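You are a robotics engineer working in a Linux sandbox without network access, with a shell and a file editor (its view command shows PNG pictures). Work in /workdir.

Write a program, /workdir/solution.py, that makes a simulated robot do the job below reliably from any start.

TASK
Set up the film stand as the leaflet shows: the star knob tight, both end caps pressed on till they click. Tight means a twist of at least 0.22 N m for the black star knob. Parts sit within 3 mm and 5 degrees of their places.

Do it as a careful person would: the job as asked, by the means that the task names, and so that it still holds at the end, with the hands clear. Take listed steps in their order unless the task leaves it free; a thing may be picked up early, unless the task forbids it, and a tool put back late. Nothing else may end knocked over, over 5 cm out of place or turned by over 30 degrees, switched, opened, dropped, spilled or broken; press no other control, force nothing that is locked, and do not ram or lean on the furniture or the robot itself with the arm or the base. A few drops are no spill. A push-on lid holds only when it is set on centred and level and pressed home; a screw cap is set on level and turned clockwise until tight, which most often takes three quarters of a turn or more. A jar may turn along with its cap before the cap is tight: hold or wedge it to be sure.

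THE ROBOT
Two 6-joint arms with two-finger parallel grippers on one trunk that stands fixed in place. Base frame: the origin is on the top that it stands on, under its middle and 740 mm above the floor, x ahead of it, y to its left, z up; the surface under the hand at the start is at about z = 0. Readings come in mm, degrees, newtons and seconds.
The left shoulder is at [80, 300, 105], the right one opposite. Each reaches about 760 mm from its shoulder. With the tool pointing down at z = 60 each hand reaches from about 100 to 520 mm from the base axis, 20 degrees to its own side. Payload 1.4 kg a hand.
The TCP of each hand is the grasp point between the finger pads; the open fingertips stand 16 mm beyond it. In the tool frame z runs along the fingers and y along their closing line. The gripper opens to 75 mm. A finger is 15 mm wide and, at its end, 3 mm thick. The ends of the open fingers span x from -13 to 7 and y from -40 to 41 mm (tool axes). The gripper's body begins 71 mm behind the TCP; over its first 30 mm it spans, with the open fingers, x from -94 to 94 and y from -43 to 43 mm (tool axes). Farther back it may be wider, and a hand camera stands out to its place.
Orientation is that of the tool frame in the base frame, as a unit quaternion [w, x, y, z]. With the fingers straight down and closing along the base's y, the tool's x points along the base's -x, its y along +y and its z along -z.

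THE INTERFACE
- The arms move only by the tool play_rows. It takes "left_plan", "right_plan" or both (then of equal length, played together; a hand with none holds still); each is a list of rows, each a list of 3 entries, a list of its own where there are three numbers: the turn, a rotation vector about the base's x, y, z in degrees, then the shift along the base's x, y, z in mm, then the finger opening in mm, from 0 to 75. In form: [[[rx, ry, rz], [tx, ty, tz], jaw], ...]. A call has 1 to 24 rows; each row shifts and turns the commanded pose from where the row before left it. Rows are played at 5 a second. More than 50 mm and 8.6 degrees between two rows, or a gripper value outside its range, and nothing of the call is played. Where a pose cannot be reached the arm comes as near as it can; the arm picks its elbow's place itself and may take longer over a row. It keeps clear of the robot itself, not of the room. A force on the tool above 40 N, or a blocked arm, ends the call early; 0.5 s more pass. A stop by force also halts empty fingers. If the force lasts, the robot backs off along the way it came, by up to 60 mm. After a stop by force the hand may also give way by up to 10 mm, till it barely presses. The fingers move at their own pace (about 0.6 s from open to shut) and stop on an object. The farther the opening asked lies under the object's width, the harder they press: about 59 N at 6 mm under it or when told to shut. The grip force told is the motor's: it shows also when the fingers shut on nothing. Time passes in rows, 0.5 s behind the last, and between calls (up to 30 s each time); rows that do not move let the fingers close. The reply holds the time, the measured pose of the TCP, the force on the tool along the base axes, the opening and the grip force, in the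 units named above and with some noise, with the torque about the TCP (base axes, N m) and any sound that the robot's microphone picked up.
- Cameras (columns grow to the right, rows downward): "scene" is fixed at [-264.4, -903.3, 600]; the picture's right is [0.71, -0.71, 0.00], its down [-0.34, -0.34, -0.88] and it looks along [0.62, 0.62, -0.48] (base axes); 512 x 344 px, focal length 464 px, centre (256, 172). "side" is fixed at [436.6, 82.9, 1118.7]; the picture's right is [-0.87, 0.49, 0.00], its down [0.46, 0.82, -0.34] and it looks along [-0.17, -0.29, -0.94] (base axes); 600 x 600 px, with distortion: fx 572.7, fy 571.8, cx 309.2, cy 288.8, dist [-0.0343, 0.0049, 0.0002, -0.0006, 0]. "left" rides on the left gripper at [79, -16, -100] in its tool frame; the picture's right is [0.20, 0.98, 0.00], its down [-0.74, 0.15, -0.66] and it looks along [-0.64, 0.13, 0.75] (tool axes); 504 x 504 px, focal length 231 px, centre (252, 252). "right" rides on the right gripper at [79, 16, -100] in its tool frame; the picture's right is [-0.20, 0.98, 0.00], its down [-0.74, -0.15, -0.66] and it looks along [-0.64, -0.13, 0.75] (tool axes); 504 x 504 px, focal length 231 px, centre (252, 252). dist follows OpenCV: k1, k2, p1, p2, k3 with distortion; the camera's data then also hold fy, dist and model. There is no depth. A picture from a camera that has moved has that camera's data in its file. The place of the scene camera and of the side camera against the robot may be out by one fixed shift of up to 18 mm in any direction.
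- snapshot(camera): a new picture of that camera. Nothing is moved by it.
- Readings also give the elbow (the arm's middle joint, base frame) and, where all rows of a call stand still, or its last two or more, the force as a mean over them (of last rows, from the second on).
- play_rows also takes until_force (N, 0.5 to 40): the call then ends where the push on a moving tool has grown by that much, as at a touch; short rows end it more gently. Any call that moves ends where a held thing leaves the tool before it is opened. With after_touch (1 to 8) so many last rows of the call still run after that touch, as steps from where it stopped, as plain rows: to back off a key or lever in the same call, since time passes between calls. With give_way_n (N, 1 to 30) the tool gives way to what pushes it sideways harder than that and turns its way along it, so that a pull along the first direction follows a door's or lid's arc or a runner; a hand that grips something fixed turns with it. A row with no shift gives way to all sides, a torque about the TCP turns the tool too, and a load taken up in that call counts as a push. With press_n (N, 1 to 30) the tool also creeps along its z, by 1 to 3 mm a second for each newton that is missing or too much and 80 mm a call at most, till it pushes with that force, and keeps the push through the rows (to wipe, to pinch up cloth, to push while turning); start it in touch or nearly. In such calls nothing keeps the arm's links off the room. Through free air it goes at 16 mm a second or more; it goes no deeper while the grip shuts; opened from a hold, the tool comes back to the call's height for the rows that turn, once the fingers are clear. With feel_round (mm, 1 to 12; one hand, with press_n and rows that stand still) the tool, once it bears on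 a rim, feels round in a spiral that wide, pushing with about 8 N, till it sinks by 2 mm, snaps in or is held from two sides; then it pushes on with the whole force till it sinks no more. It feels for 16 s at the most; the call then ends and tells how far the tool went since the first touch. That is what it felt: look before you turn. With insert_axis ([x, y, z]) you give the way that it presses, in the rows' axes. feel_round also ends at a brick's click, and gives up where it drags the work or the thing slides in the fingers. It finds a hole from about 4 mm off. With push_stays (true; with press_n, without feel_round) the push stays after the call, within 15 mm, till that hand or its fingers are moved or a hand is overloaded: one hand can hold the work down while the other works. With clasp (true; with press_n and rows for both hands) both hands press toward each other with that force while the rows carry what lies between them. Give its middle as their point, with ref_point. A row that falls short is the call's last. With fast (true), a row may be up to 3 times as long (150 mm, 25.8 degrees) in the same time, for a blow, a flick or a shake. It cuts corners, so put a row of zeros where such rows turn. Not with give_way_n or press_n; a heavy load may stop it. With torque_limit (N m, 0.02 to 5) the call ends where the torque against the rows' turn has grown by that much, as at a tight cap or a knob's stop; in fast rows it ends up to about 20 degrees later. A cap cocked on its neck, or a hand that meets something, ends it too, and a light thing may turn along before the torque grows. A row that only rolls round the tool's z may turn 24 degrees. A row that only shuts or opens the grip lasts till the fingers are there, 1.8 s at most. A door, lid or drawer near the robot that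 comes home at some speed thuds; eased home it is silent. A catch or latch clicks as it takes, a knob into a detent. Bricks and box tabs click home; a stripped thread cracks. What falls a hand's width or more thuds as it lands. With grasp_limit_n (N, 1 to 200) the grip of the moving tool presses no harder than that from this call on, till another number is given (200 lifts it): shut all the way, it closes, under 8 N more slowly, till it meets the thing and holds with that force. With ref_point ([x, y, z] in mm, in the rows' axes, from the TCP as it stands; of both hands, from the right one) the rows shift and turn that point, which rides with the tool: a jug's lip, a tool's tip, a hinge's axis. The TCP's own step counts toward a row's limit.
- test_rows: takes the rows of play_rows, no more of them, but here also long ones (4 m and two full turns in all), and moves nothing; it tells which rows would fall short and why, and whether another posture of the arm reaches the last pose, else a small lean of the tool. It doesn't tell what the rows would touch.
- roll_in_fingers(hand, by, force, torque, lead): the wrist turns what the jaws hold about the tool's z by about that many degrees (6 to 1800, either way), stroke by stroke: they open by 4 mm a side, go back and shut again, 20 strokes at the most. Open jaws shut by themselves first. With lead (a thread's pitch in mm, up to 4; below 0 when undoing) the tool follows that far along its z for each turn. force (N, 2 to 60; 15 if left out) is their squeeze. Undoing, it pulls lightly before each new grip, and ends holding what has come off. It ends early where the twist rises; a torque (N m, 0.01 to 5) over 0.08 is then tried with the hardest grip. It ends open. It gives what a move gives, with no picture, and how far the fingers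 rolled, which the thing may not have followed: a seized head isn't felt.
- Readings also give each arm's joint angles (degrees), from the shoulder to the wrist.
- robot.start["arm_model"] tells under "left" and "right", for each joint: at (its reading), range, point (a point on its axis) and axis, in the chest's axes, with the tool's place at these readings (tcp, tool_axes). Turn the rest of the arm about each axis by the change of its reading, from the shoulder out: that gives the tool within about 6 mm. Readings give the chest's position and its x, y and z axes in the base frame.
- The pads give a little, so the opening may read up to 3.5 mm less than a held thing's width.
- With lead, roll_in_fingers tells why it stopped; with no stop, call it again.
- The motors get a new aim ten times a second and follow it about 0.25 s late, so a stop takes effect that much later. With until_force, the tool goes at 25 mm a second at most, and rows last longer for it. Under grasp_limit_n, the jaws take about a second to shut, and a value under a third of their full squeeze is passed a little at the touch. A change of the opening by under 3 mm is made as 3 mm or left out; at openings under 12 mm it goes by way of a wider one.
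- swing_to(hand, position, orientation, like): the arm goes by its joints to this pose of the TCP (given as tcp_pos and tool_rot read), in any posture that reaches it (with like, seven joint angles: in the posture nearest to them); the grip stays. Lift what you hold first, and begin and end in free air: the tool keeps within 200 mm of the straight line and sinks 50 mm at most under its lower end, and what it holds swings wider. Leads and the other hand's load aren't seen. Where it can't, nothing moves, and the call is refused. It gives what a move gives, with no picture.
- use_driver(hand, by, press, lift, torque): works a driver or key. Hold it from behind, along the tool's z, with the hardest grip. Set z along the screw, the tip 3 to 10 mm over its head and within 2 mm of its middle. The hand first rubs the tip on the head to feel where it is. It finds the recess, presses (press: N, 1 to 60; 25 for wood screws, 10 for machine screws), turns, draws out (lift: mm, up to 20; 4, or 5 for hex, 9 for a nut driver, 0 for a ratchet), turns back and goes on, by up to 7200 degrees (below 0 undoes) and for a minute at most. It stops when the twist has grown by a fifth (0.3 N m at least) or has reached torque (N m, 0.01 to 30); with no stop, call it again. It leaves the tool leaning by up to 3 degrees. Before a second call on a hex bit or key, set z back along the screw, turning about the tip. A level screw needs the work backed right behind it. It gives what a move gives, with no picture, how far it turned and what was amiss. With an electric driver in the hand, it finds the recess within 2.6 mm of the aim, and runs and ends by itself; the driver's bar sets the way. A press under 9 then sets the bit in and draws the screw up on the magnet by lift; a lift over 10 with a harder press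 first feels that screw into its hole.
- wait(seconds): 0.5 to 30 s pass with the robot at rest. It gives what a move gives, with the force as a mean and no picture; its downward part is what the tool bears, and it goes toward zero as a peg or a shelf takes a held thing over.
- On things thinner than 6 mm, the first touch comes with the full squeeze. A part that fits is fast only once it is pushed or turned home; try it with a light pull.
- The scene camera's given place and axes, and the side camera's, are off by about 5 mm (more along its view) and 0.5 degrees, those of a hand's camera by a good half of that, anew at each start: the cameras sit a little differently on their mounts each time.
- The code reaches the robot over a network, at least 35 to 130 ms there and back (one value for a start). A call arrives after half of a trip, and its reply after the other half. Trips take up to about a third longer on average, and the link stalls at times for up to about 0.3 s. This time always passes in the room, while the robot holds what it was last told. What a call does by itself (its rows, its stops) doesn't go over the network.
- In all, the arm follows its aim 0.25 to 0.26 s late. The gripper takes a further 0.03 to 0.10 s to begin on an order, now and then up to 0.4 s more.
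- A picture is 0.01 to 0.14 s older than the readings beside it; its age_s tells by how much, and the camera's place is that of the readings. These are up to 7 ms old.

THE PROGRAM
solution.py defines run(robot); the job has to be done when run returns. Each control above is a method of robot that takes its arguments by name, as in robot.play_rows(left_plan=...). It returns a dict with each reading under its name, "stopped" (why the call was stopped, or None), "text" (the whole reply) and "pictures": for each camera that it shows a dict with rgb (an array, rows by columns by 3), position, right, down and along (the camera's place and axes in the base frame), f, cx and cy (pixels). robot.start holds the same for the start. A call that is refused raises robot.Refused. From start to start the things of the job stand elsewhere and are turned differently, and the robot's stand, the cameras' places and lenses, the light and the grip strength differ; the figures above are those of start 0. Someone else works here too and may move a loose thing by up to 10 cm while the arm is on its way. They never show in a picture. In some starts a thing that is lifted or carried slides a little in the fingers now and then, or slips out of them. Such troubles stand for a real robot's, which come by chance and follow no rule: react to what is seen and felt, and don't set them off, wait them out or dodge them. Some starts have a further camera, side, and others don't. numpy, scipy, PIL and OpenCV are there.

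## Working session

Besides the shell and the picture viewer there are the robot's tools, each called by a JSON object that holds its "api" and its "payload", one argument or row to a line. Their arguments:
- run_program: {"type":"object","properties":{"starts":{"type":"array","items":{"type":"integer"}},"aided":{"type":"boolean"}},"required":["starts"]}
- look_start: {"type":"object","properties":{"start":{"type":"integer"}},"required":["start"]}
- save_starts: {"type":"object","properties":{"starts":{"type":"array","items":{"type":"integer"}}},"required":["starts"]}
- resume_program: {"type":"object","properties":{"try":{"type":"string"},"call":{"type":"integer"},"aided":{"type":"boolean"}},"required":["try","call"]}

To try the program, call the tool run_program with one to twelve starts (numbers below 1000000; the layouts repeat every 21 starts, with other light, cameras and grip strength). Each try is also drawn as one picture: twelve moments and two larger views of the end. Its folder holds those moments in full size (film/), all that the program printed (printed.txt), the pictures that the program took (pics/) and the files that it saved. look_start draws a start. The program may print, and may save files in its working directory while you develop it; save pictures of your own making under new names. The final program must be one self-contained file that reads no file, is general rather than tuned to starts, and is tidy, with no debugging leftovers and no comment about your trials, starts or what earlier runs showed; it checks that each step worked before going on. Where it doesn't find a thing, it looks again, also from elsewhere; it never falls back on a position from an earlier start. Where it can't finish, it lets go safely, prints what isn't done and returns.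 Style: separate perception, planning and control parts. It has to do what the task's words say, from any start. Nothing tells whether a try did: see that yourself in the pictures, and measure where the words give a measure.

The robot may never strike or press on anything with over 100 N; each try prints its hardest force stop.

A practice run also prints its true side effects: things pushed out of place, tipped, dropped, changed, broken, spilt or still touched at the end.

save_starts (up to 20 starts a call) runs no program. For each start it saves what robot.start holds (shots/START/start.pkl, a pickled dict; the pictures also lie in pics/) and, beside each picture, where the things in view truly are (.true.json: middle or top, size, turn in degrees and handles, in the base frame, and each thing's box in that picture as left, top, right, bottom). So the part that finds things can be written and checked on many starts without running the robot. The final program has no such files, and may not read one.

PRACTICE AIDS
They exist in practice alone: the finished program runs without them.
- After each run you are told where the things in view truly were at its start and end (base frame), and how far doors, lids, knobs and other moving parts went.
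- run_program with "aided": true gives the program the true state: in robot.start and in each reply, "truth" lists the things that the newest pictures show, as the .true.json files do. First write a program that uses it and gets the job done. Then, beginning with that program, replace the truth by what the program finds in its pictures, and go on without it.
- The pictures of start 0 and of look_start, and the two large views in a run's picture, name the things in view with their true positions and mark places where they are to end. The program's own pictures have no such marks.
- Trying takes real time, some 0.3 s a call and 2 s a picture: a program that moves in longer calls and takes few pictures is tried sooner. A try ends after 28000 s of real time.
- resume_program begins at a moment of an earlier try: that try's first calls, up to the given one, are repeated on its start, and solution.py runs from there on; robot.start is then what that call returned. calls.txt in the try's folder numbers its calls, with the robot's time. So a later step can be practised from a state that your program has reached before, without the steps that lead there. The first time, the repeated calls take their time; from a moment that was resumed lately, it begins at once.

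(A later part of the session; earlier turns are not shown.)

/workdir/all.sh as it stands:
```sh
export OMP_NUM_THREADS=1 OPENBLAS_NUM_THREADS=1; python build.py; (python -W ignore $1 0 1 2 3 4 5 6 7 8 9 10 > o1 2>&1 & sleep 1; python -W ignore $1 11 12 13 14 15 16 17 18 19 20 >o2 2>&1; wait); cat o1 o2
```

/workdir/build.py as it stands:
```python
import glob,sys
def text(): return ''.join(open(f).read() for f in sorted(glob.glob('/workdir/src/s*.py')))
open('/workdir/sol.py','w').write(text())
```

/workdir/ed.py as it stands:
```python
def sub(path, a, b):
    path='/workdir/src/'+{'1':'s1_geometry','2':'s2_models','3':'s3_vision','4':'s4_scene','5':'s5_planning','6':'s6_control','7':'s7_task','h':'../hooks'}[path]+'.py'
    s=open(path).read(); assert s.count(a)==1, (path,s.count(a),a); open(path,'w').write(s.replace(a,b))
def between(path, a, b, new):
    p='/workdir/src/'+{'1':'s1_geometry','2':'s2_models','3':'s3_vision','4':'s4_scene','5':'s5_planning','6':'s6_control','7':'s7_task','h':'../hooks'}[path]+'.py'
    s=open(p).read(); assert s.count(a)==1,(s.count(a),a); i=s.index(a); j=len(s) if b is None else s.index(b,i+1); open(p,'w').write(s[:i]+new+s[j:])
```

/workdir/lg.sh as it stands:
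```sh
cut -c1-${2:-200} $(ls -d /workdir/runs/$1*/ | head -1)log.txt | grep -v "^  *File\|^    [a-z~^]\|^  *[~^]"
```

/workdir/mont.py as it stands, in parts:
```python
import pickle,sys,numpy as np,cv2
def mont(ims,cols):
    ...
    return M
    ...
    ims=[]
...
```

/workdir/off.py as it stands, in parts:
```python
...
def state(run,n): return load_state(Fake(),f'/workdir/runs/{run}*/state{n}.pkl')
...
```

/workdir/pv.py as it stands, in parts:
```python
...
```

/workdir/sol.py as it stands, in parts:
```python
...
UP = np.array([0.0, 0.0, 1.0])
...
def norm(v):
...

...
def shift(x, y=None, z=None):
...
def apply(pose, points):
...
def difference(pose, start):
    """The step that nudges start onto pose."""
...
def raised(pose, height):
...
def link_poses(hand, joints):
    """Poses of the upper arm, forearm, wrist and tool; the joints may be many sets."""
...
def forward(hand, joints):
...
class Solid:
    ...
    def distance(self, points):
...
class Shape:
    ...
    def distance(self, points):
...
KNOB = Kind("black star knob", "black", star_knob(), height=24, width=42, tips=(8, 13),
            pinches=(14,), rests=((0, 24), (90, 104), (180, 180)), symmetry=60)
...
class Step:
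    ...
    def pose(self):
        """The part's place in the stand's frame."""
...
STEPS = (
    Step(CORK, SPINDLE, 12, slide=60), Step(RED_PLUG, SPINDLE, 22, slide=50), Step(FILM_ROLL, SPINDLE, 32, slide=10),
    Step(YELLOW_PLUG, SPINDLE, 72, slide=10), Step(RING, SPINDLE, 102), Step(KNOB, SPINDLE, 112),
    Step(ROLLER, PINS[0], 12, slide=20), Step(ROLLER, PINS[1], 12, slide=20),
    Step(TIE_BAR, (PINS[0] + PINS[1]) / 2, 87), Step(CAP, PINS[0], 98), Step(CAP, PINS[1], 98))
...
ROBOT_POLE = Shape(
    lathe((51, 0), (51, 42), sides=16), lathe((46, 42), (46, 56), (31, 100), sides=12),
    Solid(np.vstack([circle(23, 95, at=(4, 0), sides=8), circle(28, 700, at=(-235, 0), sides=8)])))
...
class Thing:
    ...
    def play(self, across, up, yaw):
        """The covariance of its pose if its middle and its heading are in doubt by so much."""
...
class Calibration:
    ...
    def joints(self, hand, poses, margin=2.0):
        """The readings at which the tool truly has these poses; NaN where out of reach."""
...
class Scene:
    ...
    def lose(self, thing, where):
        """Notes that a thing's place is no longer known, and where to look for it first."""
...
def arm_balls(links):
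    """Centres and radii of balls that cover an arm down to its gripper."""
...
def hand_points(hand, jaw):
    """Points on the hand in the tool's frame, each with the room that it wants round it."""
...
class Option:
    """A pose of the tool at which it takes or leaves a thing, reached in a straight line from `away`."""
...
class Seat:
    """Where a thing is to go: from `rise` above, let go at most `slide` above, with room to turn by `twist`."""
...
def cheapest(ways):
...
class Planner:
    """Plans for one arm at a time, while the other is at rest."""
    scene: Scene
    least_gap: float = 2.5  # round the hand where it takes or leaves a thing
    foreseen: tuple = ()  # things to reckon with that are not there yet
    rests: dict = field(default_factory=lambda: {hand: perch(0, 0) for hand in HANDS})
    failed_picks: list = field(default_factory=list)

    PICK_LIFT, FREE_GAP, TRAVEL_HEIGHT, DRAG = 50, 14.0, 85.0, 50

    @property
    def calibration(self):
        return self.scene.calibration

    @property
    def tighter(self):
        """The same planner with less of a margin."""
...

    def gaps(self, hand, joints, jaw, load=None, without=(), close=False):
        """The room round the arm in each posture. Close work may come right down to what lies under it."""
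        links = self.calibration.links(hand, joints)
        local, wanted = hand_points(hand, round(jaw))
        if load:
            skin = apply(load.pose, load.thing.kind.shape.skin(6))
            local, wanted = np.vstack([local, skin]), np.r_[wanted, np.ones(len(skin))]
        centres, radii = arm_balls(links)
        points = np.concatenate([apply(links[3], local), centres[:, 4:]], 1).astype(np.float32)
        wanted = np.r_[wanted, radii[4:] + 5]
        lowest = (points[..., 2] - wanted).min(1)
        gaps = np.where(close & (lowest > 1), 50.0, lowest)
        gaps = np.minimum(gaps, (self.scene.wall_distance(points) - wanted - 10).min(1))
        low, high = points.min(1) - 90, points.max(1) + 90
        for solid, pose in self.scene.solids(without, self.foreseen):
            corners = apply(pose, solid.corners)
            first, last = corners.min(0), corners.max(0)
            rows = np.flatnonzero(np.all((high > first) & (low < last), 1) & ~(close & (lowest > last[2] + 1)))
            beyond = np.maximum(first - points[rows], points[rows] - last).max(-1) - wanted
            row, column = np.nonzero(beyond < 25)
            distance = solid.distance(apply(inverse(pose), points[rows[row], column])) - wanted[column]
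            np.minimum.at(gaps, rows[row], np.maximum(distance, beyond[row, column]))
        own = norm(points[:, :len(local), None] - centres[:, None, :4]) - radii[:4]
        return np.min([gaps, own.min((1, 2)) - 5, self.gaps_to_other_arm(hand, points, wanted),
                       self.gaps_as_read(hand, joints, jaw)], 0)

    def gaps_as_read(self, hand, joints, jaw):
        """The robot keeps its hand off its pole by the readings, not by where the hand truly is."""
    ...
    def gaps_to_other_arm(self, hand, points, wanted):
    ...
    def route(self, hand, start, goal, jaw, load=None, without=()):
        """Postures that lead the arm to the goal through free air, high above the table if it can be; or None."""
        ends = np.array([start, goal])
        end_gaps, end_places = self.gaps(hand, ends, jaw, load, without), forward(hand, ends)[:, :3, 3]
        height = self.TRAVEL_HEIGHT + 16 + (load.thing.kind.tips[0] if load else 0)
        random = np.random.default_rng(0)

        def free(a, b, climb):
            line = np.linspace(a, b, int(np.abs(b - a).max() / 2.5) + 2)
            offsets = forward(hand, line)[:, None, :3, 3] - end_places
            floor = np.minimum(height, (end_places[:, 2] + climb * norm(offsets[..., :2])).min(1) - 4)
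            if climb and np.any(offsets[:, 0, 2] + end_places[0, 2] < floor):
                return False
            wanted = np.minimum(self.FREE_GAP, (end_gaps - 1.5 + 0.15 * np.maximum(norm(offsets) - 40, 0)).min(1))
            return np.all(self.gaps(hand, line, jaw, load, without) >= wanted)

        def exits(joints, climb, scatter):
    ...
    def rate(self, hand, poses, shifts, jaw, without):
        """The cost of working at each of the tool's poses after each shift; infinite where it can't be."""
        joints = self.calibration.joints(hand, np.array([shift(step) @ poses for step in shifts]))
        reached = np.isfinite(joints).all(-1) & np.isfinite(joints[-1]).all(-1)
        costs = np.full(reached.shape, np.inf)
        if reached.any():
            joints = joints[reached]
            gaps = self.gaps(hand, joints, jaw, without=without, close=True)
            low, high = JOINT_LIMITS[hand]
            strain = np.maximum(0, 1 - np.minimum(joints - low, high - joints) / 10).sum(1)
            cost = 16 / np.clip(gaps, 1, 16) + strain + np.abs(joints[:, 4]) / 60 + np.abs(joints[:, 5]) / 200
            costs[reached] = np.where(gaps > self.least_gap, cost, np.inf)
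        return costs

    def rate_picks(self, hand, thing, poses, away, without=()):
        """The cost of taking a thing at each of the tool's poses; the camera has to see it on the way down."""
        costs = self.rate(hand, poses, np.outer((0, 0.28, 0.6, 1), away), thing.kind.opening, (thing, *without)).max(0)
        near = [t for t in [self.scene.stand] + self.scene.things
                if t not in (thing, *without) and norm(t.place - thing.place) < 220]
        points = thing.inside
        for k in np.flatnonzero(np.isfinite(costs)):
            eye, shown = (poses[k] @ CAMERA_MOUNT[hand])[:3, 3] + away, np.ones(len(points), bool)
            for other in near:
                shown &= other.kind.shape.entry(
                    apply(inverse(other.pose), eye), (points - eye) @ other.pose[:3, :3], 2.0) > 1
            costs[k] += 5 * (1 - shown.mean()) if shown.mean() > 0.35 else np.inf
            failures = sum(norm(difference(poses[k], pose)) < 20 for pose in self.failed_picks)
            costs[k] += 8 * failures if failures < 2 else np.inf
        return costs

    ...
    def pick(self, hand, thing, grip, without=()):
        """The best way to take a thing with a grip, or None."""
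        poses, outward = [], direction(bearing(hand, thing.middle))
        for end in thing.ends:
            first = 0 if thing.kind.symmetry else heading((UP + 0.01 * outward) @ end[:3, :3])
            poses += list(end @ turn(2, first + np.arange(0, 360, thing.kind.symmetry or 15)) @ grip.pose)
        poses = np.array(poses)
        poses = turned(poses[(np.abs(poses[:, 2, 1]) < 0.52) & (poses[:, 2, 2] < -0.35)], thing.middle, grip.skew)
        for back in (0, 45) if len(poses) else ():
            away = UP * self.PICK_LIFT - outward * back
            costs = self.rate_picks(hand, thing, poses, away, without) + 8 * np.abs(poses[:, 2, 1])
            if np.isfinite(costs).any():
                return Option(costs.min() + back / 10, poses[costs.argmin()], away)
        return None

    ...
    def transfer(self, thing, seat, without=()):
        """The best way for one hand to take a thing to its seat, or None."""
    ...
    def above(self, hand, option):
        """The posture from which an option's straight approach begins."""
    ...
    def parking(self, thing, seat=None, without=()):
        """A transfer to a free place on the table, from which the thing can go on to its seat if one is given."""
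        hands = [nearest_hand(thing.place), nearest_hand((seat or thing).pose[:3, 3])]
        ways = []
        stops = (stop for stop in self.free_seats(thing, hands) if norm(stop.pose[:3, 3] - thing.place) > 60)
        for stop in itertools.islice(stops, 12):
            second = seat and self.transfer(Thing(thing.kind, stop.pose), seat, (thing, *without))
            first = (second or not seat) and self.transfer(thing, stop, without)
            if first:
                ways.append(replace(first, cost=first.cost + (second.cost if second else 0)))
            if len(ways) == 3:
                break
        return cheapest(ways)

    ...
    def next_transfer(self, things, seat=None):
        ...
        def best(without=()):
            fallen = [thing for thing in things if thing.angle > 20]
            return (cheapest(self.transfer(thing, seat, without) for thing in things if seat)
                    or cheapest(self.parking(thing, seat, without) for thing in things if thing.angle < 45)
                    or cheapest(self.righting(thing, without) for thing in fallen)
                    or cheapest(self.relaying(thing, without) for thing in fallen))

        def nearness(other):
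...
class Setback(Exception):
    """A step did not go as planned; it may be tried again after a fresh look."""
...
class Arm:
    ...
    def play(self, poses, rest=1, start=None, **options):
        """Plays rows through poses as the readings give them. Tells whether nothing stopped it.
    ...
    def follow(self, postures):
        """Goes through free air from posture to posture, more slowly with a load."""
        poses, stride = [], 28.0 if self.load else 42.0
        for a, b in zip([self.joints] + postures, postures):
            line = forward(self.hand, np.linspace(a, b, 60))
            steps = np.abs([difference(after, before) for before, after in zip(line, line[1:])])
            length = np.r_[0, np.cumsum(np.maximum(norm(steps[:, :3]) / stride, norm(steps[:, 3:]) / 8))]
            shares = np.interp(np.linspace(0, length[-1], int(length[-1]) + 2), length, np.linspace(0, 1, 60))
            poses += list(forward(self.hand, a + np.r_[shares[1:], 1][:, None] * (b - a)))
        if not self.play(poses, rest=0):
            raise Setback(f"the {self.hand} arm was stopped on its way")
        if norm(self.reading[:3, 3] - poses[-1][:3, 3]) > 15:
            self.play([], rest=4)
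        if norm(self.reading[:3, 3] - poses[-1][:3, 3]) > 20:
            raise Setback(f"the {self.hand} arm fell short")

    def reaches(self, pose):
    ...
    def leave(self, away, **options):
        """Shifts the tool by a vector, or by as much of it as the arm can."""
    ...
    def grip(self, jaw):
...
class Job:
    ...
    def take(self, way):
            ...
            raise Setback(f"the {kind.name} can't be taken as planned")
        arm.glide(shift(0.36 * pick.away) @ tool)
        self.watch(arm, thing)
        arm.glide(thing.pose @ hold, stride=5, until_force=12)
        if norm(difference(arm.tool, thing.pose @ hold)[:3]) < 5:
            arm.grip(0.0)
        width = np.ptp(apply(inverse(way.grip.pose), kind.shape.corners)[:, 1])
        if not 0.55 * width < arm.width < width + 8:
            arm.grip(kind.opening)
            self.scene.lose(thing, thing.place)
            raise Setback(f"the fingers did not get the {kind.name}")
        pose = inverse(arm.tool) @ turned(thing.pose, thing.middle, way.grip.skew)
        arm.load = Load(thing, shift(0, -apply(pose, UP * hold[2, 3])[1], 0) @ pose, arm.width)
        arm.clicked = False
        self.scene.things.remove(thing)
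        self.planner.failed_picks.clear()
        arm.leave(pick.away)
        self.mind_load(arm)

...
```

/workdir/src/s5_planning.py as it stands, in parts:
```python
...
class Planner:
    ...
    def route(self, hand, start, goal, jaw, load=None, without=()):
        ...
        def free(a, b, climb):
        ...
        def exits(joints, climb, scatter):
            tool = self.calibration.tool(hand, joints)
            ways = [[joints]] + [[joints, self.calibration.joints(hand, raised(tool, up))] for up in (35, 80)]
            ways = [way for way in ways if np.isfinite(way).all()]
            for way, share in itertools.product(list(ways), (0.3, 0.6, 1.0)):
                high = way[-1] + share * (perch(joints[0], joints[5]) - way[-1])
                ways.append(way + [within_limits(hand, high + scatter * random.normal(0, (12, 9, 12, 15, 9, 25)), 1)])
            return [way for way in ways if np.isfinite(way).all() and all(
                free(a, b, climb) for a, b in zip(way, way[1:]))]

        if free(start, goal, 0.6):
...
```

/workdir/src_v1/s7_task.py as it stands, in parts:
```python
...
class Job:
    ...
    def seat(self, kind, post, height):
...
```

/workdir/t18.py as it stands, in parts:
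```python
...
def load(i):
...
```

```bash
cd /workdir; tail -qn1 runs/045*/log.txt | cut -d' ' -f3- | tr '\n' ';'; echo; cat lg2.sh; bash lg.sh 045_start155 330 | awk '/PLAN steel/{f=1} f' | grep -v "sunk\|obs film\|load steel\|seat" | head -48
```

```text
real 665 cpu 96 MB 214;real 586 cpu 77 MB 199;real 706 cpu 101 MB 200;real 626 cpu 88 MB 201;real 628 cpu 81 MB 180;real 728 cpu 98 MB 176;real 618 cpu 82 MB 179;real 483 cpu 117 MB 179;real 810 cpu 84 MB 182;real 1080 cpu 252 MB 220;
bash /workdir/lg.sh $1 ${4:-190} | awk -F'[][ ]' -v a=$2 -v b=$3 '$2>=a && $2<=b' | grep -v "STATE\|obs film\|'until_force'\| load \|sunk\|look \|ODD.*left the tool\|LOSE"
[136 209s] PLAN steel pressure ring [716.09 320.37   0.  ] left tilt 46 cost 18.0 lift 30/30 back 45 skew 0 from 0deg/tool 46 PARK [470. 140.   0.] at 0deg
[138 217s] obs steel pressure ring s0.76 sh1.00 [716.6 321.3   2. ] [716.4 321.3   1.4]
[138 217s] SETBACK the steel pressure ring can't be taken as planned
[139 220s]    l 4 [ 0.1  0.1 40. ] {'until_force': 15} [665.3, 314.7, 97.0] F [-1.7, -0.8, -1.6] M [-0.04, -0.05, -0.01] w 49.3 []
[139 220s] STATE recovered
[139 220s] PLAN steel pressure ring [716.45 321.26   1.38] left tilt 49 cost 26.5 lift 30/30 back 45 skew 0 from 0deg/tool 49 PARK [470. 140.   0.] at 0deg
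[141 226s] obs steel pressure ring s0.77 sh1.00 [716.4 321.8   2.7] [716.3 321.8   2.2]
[143 228s] obs steel pressure ring s0.72 sh1.00 [715.9 322.8   2.1] [715.9 322.3   2.2]
[144 230s]    l 7 [ 14.9   0.2 -22.2] {'until_force': 12} [708.2, 317.7, 11.3] F [-5.4, 0.4, 0.3] M [-0.02, -0.01, -0.02] w 49.3 []
[145 231s] grip 30.2
[147 233s] STATE taken steel pressure ring
[151 240s]    l 4 [-0.5  0.2 -9.9] {'until_force': 8} [471.4, 145.6, 10.2] F [0.4, 0.7, 3.7] M [0.06, 0.06, 0.02] w 30.0 []
[153 243s] PLAN steel pressure ring [471.26 140.07   0.  ] left tilt 8 cost 2.5 lift 35/35 back 0 skew 0 from 0deg/tool 8
[155 248s] obs steel pressure ring s0.93 sh1.00 [472.4 140.3  -0.8] [472.4 140.3  -0.7]
[157 250s] obs steel pressure ring s0.69 sh1.00 [472.7 140.8  -1. ] [472.7 140.6  -1. ]
[158 251s]    l 5 [  1.4   0.7 -18.1] {'until_force': 12} [472.4, 142.1, 17.1] F [-3.2, 1.0, 0.8] M [-0.03, -0.01, 0.03] w 49.0 []
[159 252s] grip 30.0
[161 254s] STATE taken steel pressure ring
[170 263s]    l 7 [ -0.6  -0.2 -10.4] {'until_force': 8} [334.8, 168.1, 135.5] F [1.6, -0.5, 0.3] M [0.0, 0.03, 0.0] w 30.0 []
[171 265s]    l 5 [  0.3  -0.2 -16.7] {'until_force': 8} [335.6, 168.4, 119.0] F [0.4, -0.8, 0.4] M [-0.04, 0.03, 0.01] w 30.0 []
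[174 267s] STATE fitted steel pressure ring
[174 267s] PLAN black star knob [  -2.98 -163.89    0.  ] left tilt 24 cost 11.7 lift 25/25 back 45 skew 0 from 0deg/tool 24
[177 281s] obs black star knob s0.61 sh0.95 [  -1.3 -164.1    0.4] [  -1.3 -164.1    0.3]
[179 283s] obs black star knob s0.56 sh0.93 [  -0.1 -165.4    0.9] [  -0.8 -164.7    0.6]
[180 285s]    l 7 [ -1.6 -19.1 -17.4] {'until_force': 12} [10.1, -158.6, 31.0] F [1.2, 4.4, -0.8] M [0.02, -0.03, 0.03] w 59.0 []
[181 286s] grip 0.0
[182 288s] LOSE black star knob [  -0.85 -164.68    0.6 ]
[182 288s] SETBACK the fingers did not get the black star knob
[183 290s]    l 4 [ 0.9  0.7 40. ] {'until_force': 15} [11.4, -158.6, 68.9] F [0.2, 2.6, -1.6] M [-0.06, 0.04, 0.0] w 59.4 []
[183 290s] STATE recovered
[183 290s] SETBACK the left arm has no free way
[184 302s]    l 4 [ 0.9  0.7 40. ] {'until_force': 15} [11.9, -158.0, 110.2] F [1.0, 4.8, -0.5] M [-0.01, 0.04, -0.02] w 59.4 []
[184 302s] STATE recovered
[185 308s] ODD l 21 [ 86.2  15.7 125.3] {} [20.2, -144.2, 118.8] F [1.4, 4.5, -1.7] M [-0.01, 0.03, 0.04] w 59.4 ["left hand out of reach, approached as far as the arm can: row 6 (row 6: the arm would meet the robot's body; short by 3.0 mm and 7.0 degrees)"]
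[186 309s] SETBACK the left arm fell short
[187 310s] ODD l 5 [ 0.9  0.7 40. ] {'until_force': 15} [20.1, -144.3, 118.9] F [0.7, 3.1, -1.7] M [-0.04, -0.01, 0.01] w 59.4 ["left hand out of reach, approached as far as the arm can: row 1 (row 1: the arm would meet the robot's body; short by 13.0 mm and 0.0 degrees)"]
[187 310s] STATE recovered
[188 316s] ODD l 16 [225.5 444.3 161.3] {} [20.1, -144.4, 118.9] F [0.7, 1.5, -0.4] M [0.0, -0.01, 0.04] w 59.4 ["left hand out of reach, approached as far as the arm can: row 1 (row 1: the arm would meet the robot's body; short by 42.0 mm and 4.0 degrees)"]
[189 317s] SETBACK the left arm fell short
[190 318s] ODD l 5 [ 0.9  0.7 40. ] {'until_force': 15} [20.1, -144.4, 118.9] F [0.5, 1.8, 0.2] M [-0.05, -0.01, 0.02] w 59.4 ["left hand out of reach, approached as far as the arm can: row 1 (row 1: the arm would meet the robot's body; short by 13.0 mm and 0.0 degrees)"]
[190 318s] STATE recovered
[191 323s] ODD l 16 [225.5 444.4 161.3] {} [20.1, -144.5, 118.9] F [0.8, 1.6, -0.2] M [-0.03, -0.01, 0.01] w 59.4 ["left hand out of reach, approached as far as the arm can: row 1 (row 1: the arm would meet the robot's body; short by 42.0 mm and 4.0 degrees)"]
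[192 324s] SETBACK the left arm fell short
[193 325s] ODD l 5 [ 0.9  0.7 40. ] {'until_force': 15} [20.1, -144.5, 118.8] F [-0.9, 1.5, -0.3] M [-0.02, -0.02, 0.03] w 59.4 ["left hand out of reach, approached as far as the arm can: row 1 (row 1: the arm would meet the robot's body; short by 13.0 mm and 0.0 degrees)"]
[193 325s] STATE recovered
[194 330s] ODD l 16 [225.5 444.5 161.4] {} [20.1, -144.5, 118.8] F [-0.6, 0.4, 1.1] M [0.02, 0.02, 0.0] w 59.4 ["left hand out of reach, approached as far as the arm can: row 1 (row 1: the arm would meet the robot's body; short by 42.0 mm and 4.0 degrees)"]
[195 332s] SETBACK the left arm fell short
[196 332s] ODD l 5 [ 0.9  0.7 40. ] {'until_force': 15} [20.1, -144.5, 118.8] F [0.2, 1.2, 0.1] M [0.0, -0.01, 0.03] w 59.4 ["left hand out of reach, approached as far as the arm can: row 1 (row 1: the arm would meet the robot's body; short by 14.0 mm and 0.0 degrees)"]
```

```bash
cd /workdir && ls runs/045_start155/film; python -W ignore pv.py 045_start155 490 177o 179o 177ow; python - <<'E'
import cv2,glob
from mont import mont
fs=sorted(glob.glob('/workdir/runs/045_start155/film/*'))
a=cv2.imread('/workdir/view/a.png'); b=[cv2.resize(cv2.imread(f),(735,490)) for f in fs[-4:-2]]
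import numpy as np
b=np.hstack(b); w=min(a.shape[1],b.shape[1]); cv2.imwrite('/workdir/view/a.png',np.vstack([a[:,:w],b[:,:w]]))
E
```

```text
00_0s.png
01_18s.png
02_37s.png
03_59s.png
04_109s.png
05_130s.png
06_151s.png
07_180s.png
08_217s.png
09_257s.png
10_323s.png
11_374s.png
```

View /workdir/view/a.png

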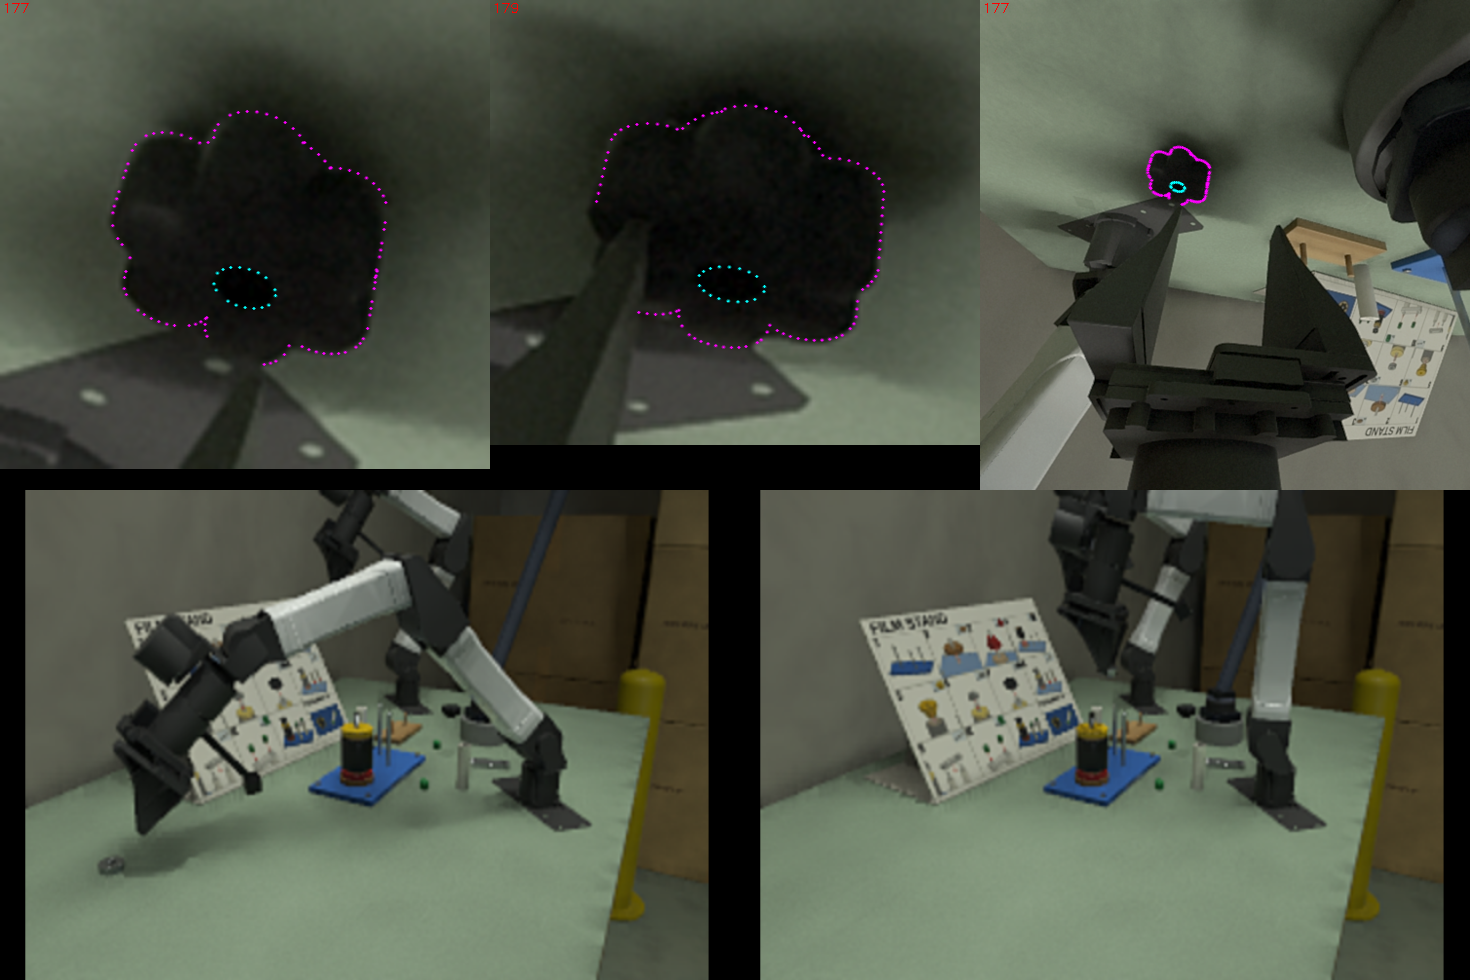

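```bash
cd /workdir && cat > t57.py <<'E'
from off import *
for n in (183,184,187,190):
    J,_=state('045_start155',n); a=J.arms['left']; P=J.planner
    links=link_poses('left',a.joints); c,r=arm_balls(links); pts,w=hand_points('left',59); d=ROBOT_POLE.distance(apply(links[3],pts))
    print(n,a.joints.round(),'gap',P.gaps('left',a.joints[None],59).round(1),'read hand',d.min().round(1),pts[d.argmin()].round(),'balls',(ROBOT_POLE.distance(c)-r)[5:].round())
J,_=state('045_start155',174); P=J.planner; S=J.scene
t=[t for t in S.things if t.kind is KNOB][0]; step=STEPS[5]
se=Seat(S.stand.pose@step.pose,step.depth+11,step.slide,120,True)
w=P.transfer(t,se); print(w.hand,w.cost,w.pick.cost,w.pick.away,w.pick.pose[:3,1],P.above(w.hand,w.pick))
w=P.parking(t,se); print(w.hand,w.cost,w.pick.cost,w.pick.away,w.seat.pose[:3,3],P.above(w.hand,w.pick))
E
python -W ignore t57.py; for s in 147 149 150 157; do echo == $s; bash lg.sh 045_start$s 260 | grep -B3 -A1 SETBACK | grep -v "STATE\|LOSE"; done
```

```text
183 [-99.  39.  64.  66.  22.  60.] gap [-8.4] read hand 64.2 [  6.  45. -42.] balls [ 50.  37.  40.  55.  84.  86.  87. 136.  94. 100.]
184 [-99.  40.  54.  76.  22.  60.] gap [-18.8] read hand 75.1 [  88.   -2. -131.] balls [ 56.  45.  48.  58.  89.  91.  92. 141.  99. 105.]
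187 [-99.  34.  62.  67.  17.  21.] gap [-12.4] read hand -10.8 [ 112.   -7. -110.] balls [ 71.  59.  47.  56.  72.  78.  81. 130.  90.  97.]
190 [-99.  34.  62.  67.  17.  21.] gap [-12.5] read hand -10.8 [ 112.   -7. -110.] balls [ 71.  59.  47.  56.  72.  78.  81. 130.  90.  97.]
left 11.745749223905154 8.679049442372708 [ 6.05 44.59 50.  ] [0.6 0.8 0. ] [-99.96  27.2   80.39  62.5   22.06  60.06]
right 7.855944629447122 1.8801444915156076 [ 0.  0. 50.] [410.  80.   0.] [ 123.97  -27.54  135.06   76.7   -21.94 -102.6 ]
== 147
[73 125s] PLAN red core plug [519.76  47.66   0.  ] right tilt 32 cost 8.3 lift 95/115 back 0 skew 0 from 0deg/tool 32
[75 128s] obs red core plug None [519.8  47.7   0. ]
[75 128s] SETBACK the red core plug is not where it was
[76 131s]    r 10 [ 0.3 -0.  34.1] {'until_force': 15} [516.7, 47.2, 106.1] F [-4.6, -3.5, -1.8] M [0.04, -0.01, -0.01] w 70.9 []
== 149
[108 177s] PLAN black film roll [672.65 434.89   0.  ] left tilt 40 cost 10.8 lift 30/30 back 0 skew 0 from 0deg/tool 40 PARK [370. 380.   0.] at 0deg
[110 184s] obs black film roll s0.76 sh1.00 [675.3 434.4   1.3] [675.1 434.4   0.7]
[110 184s] SETBACK the black film roll can't be taken as planned
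[111 186s]    l 5 [ 0.2 -0.  10.1] {'until_force': 15} [665.8, 437.7, 110.4] F [-5.5, -2.1, -1.7] M [0.02, -0.04, 0.01] w 70.6 []
== 150
[159 251s] PLAN black star knob [ 646.8  -319.77    0.  ] right tilt 32 cost 7.0 lift 25/25 back 0 skew 0 from 0deg/tool 32
[161 255s] obs black star knob s0.75 sh1.00 [ 650.3 -319.     1. ] [ 650.2 -319.     0.8]
[161 255s] SETBACK the black star knob can't be taken as planned
[162 257s]    r 5 [-0.  -0.1 10. ] {'until_force': 15} [641.3, -314.6, 92.4] F [-5.9, 0.0, -0.8] M [0.03, -0.02, 0.01] w 59.3 []
--
[384 691s]    r 5 [-0.1 -0.4 38. ] {'until_force': 15} [446.9, -164.3, 175.8] F [-4.3, -1.9, -4.2] M [0.09, -0.21, 0.04] w 32.7 []
[386 693s] ODD r 13 [-294.1 -296.4  104.4] {} [439.8, -235.8, 198.8] F [-0.7, -0.6, -1.6] M [0.03, -0.18, -0.02] w 32.7 ['right hand out of reach, approached as far as the arm can: row 2 (row 2: joint 4 at its end (1 is at the shoulder); short by 11.0 mm and 1
[387 695s] SETBACK the right arm fell short
== 157
[127 254s] load black film roll s0.84 sh0.88 shift [-0.8 -0.3  0.2 -0.  -0.1 -0. ] at [ 74.35 201.39  46.7 ]
[128 257s] ODD r 9 [  29.2 -176.1  127.3] {} [309.1, -90.4, 169.8] F [-2.0, -0.3, -2.2] M [0.06, -0.03, 0.02] w 0.0 ['heard: thud', 'stopped in row 5 (right hand): the held thing left the tool; the commanded pose is now the measured one']
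[129 258s] SETBACK the black film roll slipped out of the fingers
--
[373 736s] load white guide roller s0.77 sh0.60 shift [-0.1 -0.  -1.8 -0.1  0.9  0.1] at [   6.73 -101.5   120.14]
[375 738s] load white guide roller s0.85 sh0.59 shift [ 2.   0.  -4.5 -0.5 10.6  0.3] at [-20.97 -32.69 124.7 ]
[375 738s] SETBACK the white guide roller does not sit well in the fingers
[376 738s] load white guide roller s0.87 sh0.57 shift [ 0.2  0.1 -0.2 -0.1  0.   0.1] at [-21.24 -32.52 124.75]
```

```bash
cd /workdir && python -W ignore pv.py 045_start147 490 75o 75ow 045_start157:375l; bash lg.sh 045_start147 200 | awk -F'[][ ]' '$2>=73 && $2<=92' | grep -v STATE
```

```text
[73 125s] seat 0 cork brake disc s0.94 sh0.88 n127 [-0.4 -0.5  1.2]
[73 125s] seat 114.0 cork brake disc s0.14 sh1.00 n200 [  1.9   0.6 113.6]
[73 125s] PLAN red core plug [519.76  47.66   0.  ] right tilt 32 cost 8.3 lift 95/115 back 0 skew 0 from 0deg/tool 32
[75 128s] obs red core plug None [519.8  47.7   0. ]
[75 128s] LOSE red core plug [519.76  47.66   0.  ]
[75 128s] SETBACK the red core plug is not where it was
[76 131s]    r 10 [ 0.3 -0.  34.1] {'until_force': 15} [516.7, 47.2, 106.1] F [-4.6, -3.5, -1.8] M [0.04, -0.01, -0.01] w 70.9 []
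[79 138s] look left [-36.  20.  60.  71.   0.  60.]
[79 138s] parts 12 [] | red core plug [523. -50.  15.] a0 q0.82 
[82 145s] look right [ 24.  38.  61.  60.   1. -94.]
[85 153s] look right [34. 39. 59. 61. -2. 95.]
[85 153s] parts 12 [] | red core plug [521. -48.  15.] a0 q0.80  | again
[85 153s] PLAN red core plug [521.02 -48.34   0.  ] right tilt 24 cost 10.7 lift 85/115 back 0 skew 0 from 0deg/tool 24
[87 162s] obs red core plug s0.83 sh0.76 [522.8 -50.3   1.5] [522.6 -50.4   1.2]
[89 164s] obs red core plug s0.82 sh0.70 [523.  -50.3   1.7] [522.8 -50.4   1.4]
[90 165s]    r 5 [  0.3  -0.1 -17.9] {'until_force': 12} [519.1, -46.6, 23.9] F [0.3, 1.0, 1.5] M [0.01, 0.02, -0.01] w 70.9 []
[91 166s] grip 52.6
```

View /workdir/view/a.png

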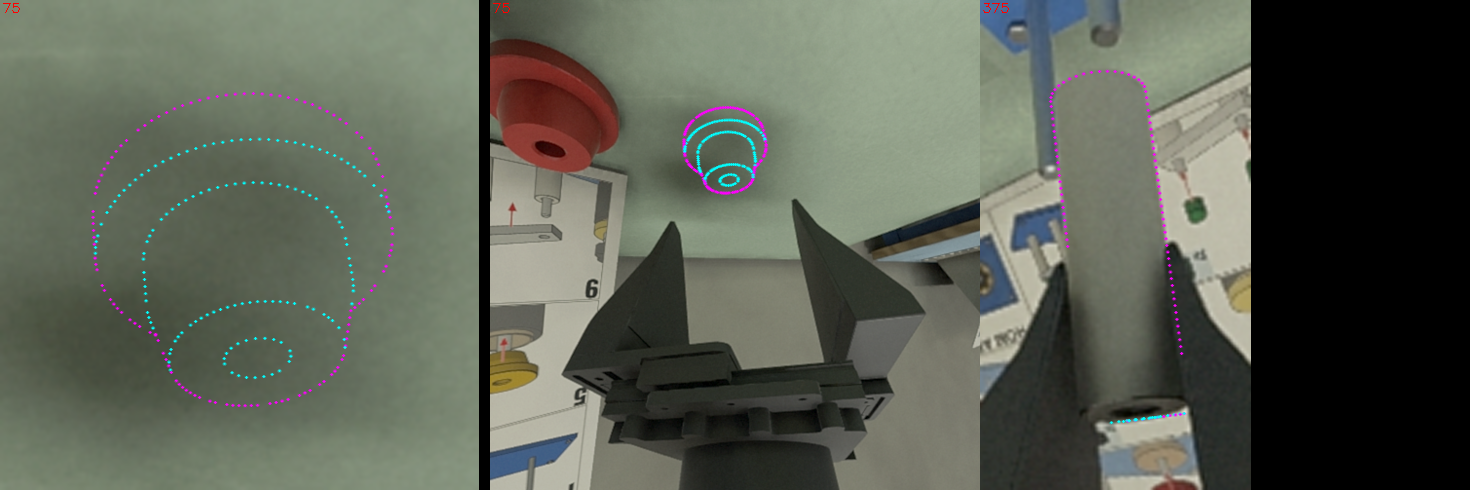

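```bash
cd /workdir && cat > e13.py <<'E'
from ed import *
sub('5','''    def gaps(self, hand, joints, jaw, load=None, without=(), close=False):
        """The room round the arm in each posture. Close work may come right down to what lies under it."""
''','''    def gaps(self, *args, **options):
        return self.rooms(*args, **options).min(0)

    def rooms(self, hand, joints, jaw, load=None, without=(), close=False):
        """The room round the arm in each posture: to the things and to itself, to the other arm and to the pole.

        Close work may come right down to what lies under it.
        """
''')
sub('5','''        return np.min([gaps, own.min((1, 2)) - 5, self.gaps_to_other_arm(hand, points, wanted),
                       self.gaps_as_read(hand, joints, jaw)], 0)
''','''        return np.array([np.minimum(gaps, own.min((1, 2)) - 5), self.gaps_to_other_arm(hand, points, wanted),
                         self.gaps_as_read(hand, joints, jaw)])
''')
sub('5','''        end_gaps, end_places = self.gaps(hand, ends, jaw, load, without), forward(hand, ends)[:, :3, 3]
''','''        end_rooms, end_places = self.rooms(hand, ends, jaw, load, without)[:, None], forward(hand, ends)[:, :3, 3]
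''')
sub('5','''            wanted = np.minimum(self.FREE_GAP, (end_gaps - 1.5 + 0.15 * np.maximum(norm(offsets) - 40, 0)).min(1))
            return np.all(self.gaps(hand, line, jaw, load, without) >= wanted)
''','''            wanted = np.minimum(self.FREE_ROOMS, (end_rooms - 1.5 + 0.15 * np.maximum(norm(offsets) - 40, 0)).min(2).T)
            return np.all(self.rooms(hand, line, jaw, load, without).T >= wanted)
''')
sub('5','PICK_LIFT, FREE_GAP, TRAVEL_HEIGHT, DRAG = 50, 14.0, 85.0, 50','PICK_LIFT, TRAVEL_HEIGHT, DRAG, FREE_ROOMS = 50, 85, 50, (14, 6, 6)')
sub('5','''        """The cost of working at each of the tool's poses after each shift; infinite where it can't be."""
        joints = self.calibration.joints(hand, np.array([shift(step) @ poses for step in shifts]))
''','''        """The cost of working at each of the tool's poses after each shift; infinite where it can't be."""
        shifted = np.array([poses] * len(shifts))
        shifted[..., :3, 3] += np.reshape(shifts, (len(shifts), -1, 3))
        joints = self.calibration.joints(hand, shifted)
''')
sub('5','''    def rate_picks(self, hand, thing, poses, away, without=()):
        """The cost of taking a thing at each of the tool's poses; the camera has to see it on the way down."""
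        costs = self.rate(hand, poses, np.outer((0, 0.28, 0.6, 1), away), thing.kind.opening, (thing, *without)).max(0)
''','''    def rate_picks(self, hand, thing, poses, aways, without=()):
        """The cost of taking a thing at each of the tool's poses; the camera has to see it on the way down."""
        shifts = [share * aways for share in (0, 0.28, 0.6, 1)]
        costs = self.rate(hand, poses, shifts, thing.kind.opening, (thing, *without)).max(0)
''')
sub('5','[:3, 3] + away, np.ones','[:3, 3] + aways[k], np.ones')
sub('5','''        """The best way to take a thing with a grip, or None."""''','''        """The best way to take a thing with a grip, or None. A slanting approach keeps square to the closing line."""''')
sub('5','''            away = UP * self.PICK_LIFT - outward * back
            costs = self.rate_picks(hand, thing, poses, away, without) + 8 * np.abs(poses[:, 2, 1])
            if np.isfinite(costs).any():
                return Option(costs.min() + back / 10, poses[costs.argmin()], away)
''','''            level = np.cross(poses[:, :3, 1], UP)
            aways = UP * self.PICK_LIFT - back * level * (level @ outward)[:, None]
            costs = self.rate_picks(hand, thing, poses, aways, without) + 8 * np.abs(poses[:, 2, 1])
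            if np.isfinite(costs).any():
                return Option(costs.min() + back / 10, poses[costs.argmin()], aways[costs.argmin()])
''')
sub('5','''            fallen = [thing for thing in things if thing.angle > 20]
            return (cheapest(self.transfer(thing, seat, without) for thing in things if seat)
                    or cheapest(self.parking(thing, seat, without) for thing in things if thing.angle < 45)
''','''            fallen = [thing for thing in things if thing.angle > 20]
            direct = cheapest(self.transfer(thing, seat, without) for thing in things if seat)
            if direct and direct.pick.cost < 5:
                return direct
            return (cheapest([direct] + [self.parking(thing, seat, without) for thing in things if thing.angle < 45])
''')
sub('5','cost=first.cost + (second.cost if second else 0)))','cost=first.cost + (second.cost + 1.5 if second else 0)))')
sub('7','''            arm.grip(kind.opening)
            self.scene.lose(thing, thing.place)
''','''            arm.grip(kind.opening)
            arm.leave(pick.away)
            self.scene.lose(thing, thing.place)
''')
sub('6','''        poses, stride = [], 28.0 if self.load else 42.0
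''','''        poses, stride = [self.reading], 28.0 if self.load else 42.0
''')
sub('6','''        if not self.play(poses, rest=0):
            raise Setback(f"the {self.hand} arm was stopped on its way")
''','''        if not self.play(poses[1:], rest=0):
            raise Setback(f"the {self.hand} arm was stopped on its way")
''')
sub('6','''            raise Setback(f"the {self.hand} arm fell short")
''','''            reached = np.argmin([norm(difference(pose, self.reading)) for pose in poses])
            self.play(poses[:max(reached, 1)][:-4:-1])
            raise Setback(f"the {self.hand} arm fell short")
''')
sub('6','''        """Goes through free air from posture to posture, more slowly with a load."""''','''        """Goes through free air from posture to posture, more slowly with a load. Backs off where it falls short."""''')
E
python e13.py; python build.py; sed -i 's/^    print(n,a.joints.round().*/    print(n,P.rooms("left",a.joints[None],59).round(1).T, (r:=P.route("left",a.joints,P.rests["left"],59)) and np.round(r).tolist())/' t57.py; python -W ignore t57.py; timeout 560 bash all.sh t18.py | grep -v PLAN
```

```text
183 [[18.  -8.4 67.2]] None
184 [[ 26.1 -18.8  78.9]] [[-87.0, 15.0, 86.0, 59.0, 9.0, 83.0], [0.0, -25.0, 88.0, 86.0, 0.0, 0.0]]
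187 [[ -2.  -12.4  -7.8]] None
190 [[ -1.9 -12.5  -7.8]] None
0 [0, 0]  disr8 plur32 rolr16 plur8 rinr32 knor16 rlrr8 rlrr8 barr8 capr8 capr8 20s
1 [0, 0]  disl8 plul8 roll16 plul8 rinl32 knol8 rlrl8 rlrl16 barl8 capl8 capr16 22s
2 [50, 0]  rlr>l8 disl8 plul8 rol>l40:12 roll16 plul8 rinl16 knol8 rlrl8 rlrl8 barl8 capr24 capr-16 36s
3 [0, -60]  disr8 plur8 roll32 plur8 rinr8 knor32 rlrr8 rlr>r40:12 rlrr16 barr8 capr8 capr8 27s
4 [0, 0]  disl16 plul16 roll16 plul24 rinl32 knol24 rlrl16 rlrr16 barl8 capl8 capr16 19s
5 [0, 0]  rlr>l8 disl16 plul16 rol>l40:14 roll16 plul24 rinl16 knol24 rlrl8 rlrl16 barl8 capl8 capl8 38s
6 [0, 0]  disr16 plur8 rolr8 plur8 rinr24 knor8 rlrr8 rlrr16 barr8 capr8 capr0 18s
7 [0, 0]  disl-16 plul24 roll8 plul8 rinl8 kno>r8 knol16 rlrl8 rlrl8 barl0 capl8 capl8 34s
8 [0, 0]  disl8 plul24 roll8 plul16 rin>l49:16 rinl16 kno>r24 knol8 rlrl8 rlrl8 barl8 capl8 capl8 41s
9 [0, 0]  disl8 plul16 roll8 plu>l40:12 plul8 rinl8 knol8 rlrl8 rlrl8 barr32 capl8 capr16 38s
10 [0, 0]  rlr>r30 disr8 plur8 rolr8 plur8 rinr16 knor16 rlrr32b rlr>r55:16 rlrr24 barr8 capr8 capr8 74s
11 [0, 0]  disl8 plul8 roll8 plul16 rinl8 knol32 rlrl8 rlrl16 barl8 capl16 cap>l40:16 capl8 42s
12 [0, 0]  disl8 plul8 roll16 plul16 rinl16 kno>r0 knol16 rlrl8 rlrr16 barl8 capl8 capl8 24s
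13 [0, 0]  disl8 plul8 roll16 plul8 rinl16 knol8 rlrl32 rlr>l53:16 rlrl16 bar>r16 barl8 capl8 capl16 26s
14 [0, 0]  disr24 plur32 rolr24 plur8 rinr8 knor8 rlrr8 rlrr8 barr32:15bs-36 capr8 capr8 24s
15 [0, 0]  disl8 plul16 roll24 plul16 rinl32b kno>r32 knol8 rlrl16 rlrl16 barl8 capl8 capr16 30s
16 [0, 0]  disl16 plul32:13b roll16 plul16 rinl16 kno>r8 knol8 rlrl16 rlrl16 barl8 capl8 capl8 34s
17 [0, 0]  rlr>r8 disr8 plur0 rolr8 plur8 rinr8 knor32 rlrr8 rlrr16 barr0 capr8 cap>r46:15 capr8 44s
18 [0, 0]  disl8 plul8 roll8 plul8 rinl8 knol32 rlrl8 rlrl24 barl8 capl8 capl8 19s
19 [0, 0]  rlr>l8 disl16 plu>l53:26b plul16 roll16 plu>l40:16b plul16 rinl16 kno>r8 knol16 rlrl8 rlrl16 barr32 capl8 capl8 45s
20 [0, 0]  disr8 plur8 rol>l8 rolr16 plur8 rinr16 knor16 rlrr16 rlrr16 barr8 capr8 capr8 29sTraceback (most recent call last):
  File "/workdir/t57.py", line 9, in <module>
    w=P.transfer(t,se); print(w.hand,w.cost,w.pick.cost,w.pick.away,w.pick.pose[:3,1],P.above(w.hand,w.pick))
                              ^^^^^^
AttributeError: 'NoneType' object has no attribute 'hand'
```

```bash
cd /workdir && cat > e14.py <<'E'
from ed import *
sub('5','''            ways = [[joints]] + [[joints, self.calibration.joints(hand, raised(tool, up))] for up in (35, 80)]
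''','''            lifts = [UP * 35, UP * 80] + list(random.normal(UP * 25, (40, 40, 20), (6 * scatter, 3)))
            ways = [[joints]] + [[joints, self.calibration.joints(hand, shift(lift) @ tool)] for lift in lifts]
            ways = [way for way in ways if np.isfinite(way).all() and free(way[0], way[-1], climb)]
''')
sub('5','''            ways = [way for way in ways if np.isfinite(way).all()]
''','')
sub('5','''            return [way for way in ways if np.isfinite(way).all() and all(
                free(a, b, climb) for a, b in zip(way, way[1:]))]
''','''            return [way for way in ways if np.isfinite(way).all() and free(*([joints] + way)[-2:], climb)]
''')
E
python e14.py; python build.py; sed -n '/def exits/,/return None/p' src/s5_planning.py; sed -i '/^w=P.transfer/d' t57.py; time python -W ignore t57.py
```

```text
        def exits(joints, climb, scatter):
            tool = self.calibration.tool(hand, joints)
            lifts = [UP * 35, UP * 80] + list(random.normal(UP * 25, (40, 40, 20), (6 * scatter, 3)))
            ways = [[joints]] + [[joints, self.calibration.joints(hand, shift(lift) @ tool)] for lift in lifts]
            ways = [way for way in ways if np.isfinite(way).all() and free(way[0], way[-1], climb)]
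            for way, share in itertools.product(list(ways), (0.3, 0.6, 1.0)):
                high = way[-1] + share * (perch(joints[0], joints[5]) - way[-1])
                ways.append(way + [within_limits(hand, high + scatter * random.normal(0, (12, 9, 12, 15, 9, 25)), 1)])
            return [way for way in ways if np.isfinite(way).all() and free(*([joints] + way)[-2:], climb)]

        if free(start, goal, 0.6):
            return [goal]
        for climb, scatter in ((0.6, 0), (0, 0), (0, 1), (0, 1), (0, 2)):
            pairs = itertools.product(exits(start, climb, scatter), exits(goal, climb, scatter))
            for out, back in sorted(pairs, key=lambda p: np.abs(np.diff(p[0] + p[1][::-1], axis=0)).max(1).sum())[:40]:
                if free(out[-1], back[-1], climb):
                    return out[1:] + back[::-1]
        return None
183 [[18.  -8.4 67.2]] [[-100.0, 31.0, 74.0, 65.0, 22.0, 60.0], [35.0, -20.0, 82.0, 43.0, -3.0, -1.0], [0.0, -25.0, 88.0, 86.0, 0.0, 0.0]]
184 [[ 26.1 -18.8  78.9]] [[-100.0, 31.0, 65.0, 74.0, 22.0, 60.0], [35.0, -20.0, 82.0, 43.0, -3.0, -1.0], [0.0, -25.0, 88.0, 86.0, 0.0, 0.0]]
187 [[ -2.  -12.4  -7.8]] [[-103.0, 30.0, 65.0, 62.0, 14.0, 47.0], [-17.0, -23.0, 81.0, 71.0, -9.0, 7.0], [0.0, -25.0, 88.0, 86.0, 0.0, 0.0]]
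190 [[ -1.9 -12.5  -7.8]] [[-103.0, 30.0, 65.0, 62.0, 14.0, 47.0], [-17.0, -23.0, 81.0, 71.0, -9.0, 7.0], [0.0, -25.0, 88.0, 86.0, 0.0, 0.0]]
right 9.355944629447123 1.8801444915156076 [ 0.  0. 50.] [410.  80.   0.] [ 123.97  -27.54  135.06   76.7   -21.94 -102.6 ]
real	0m10.859s
user	0m12.529s
sys	0m0.212s
```

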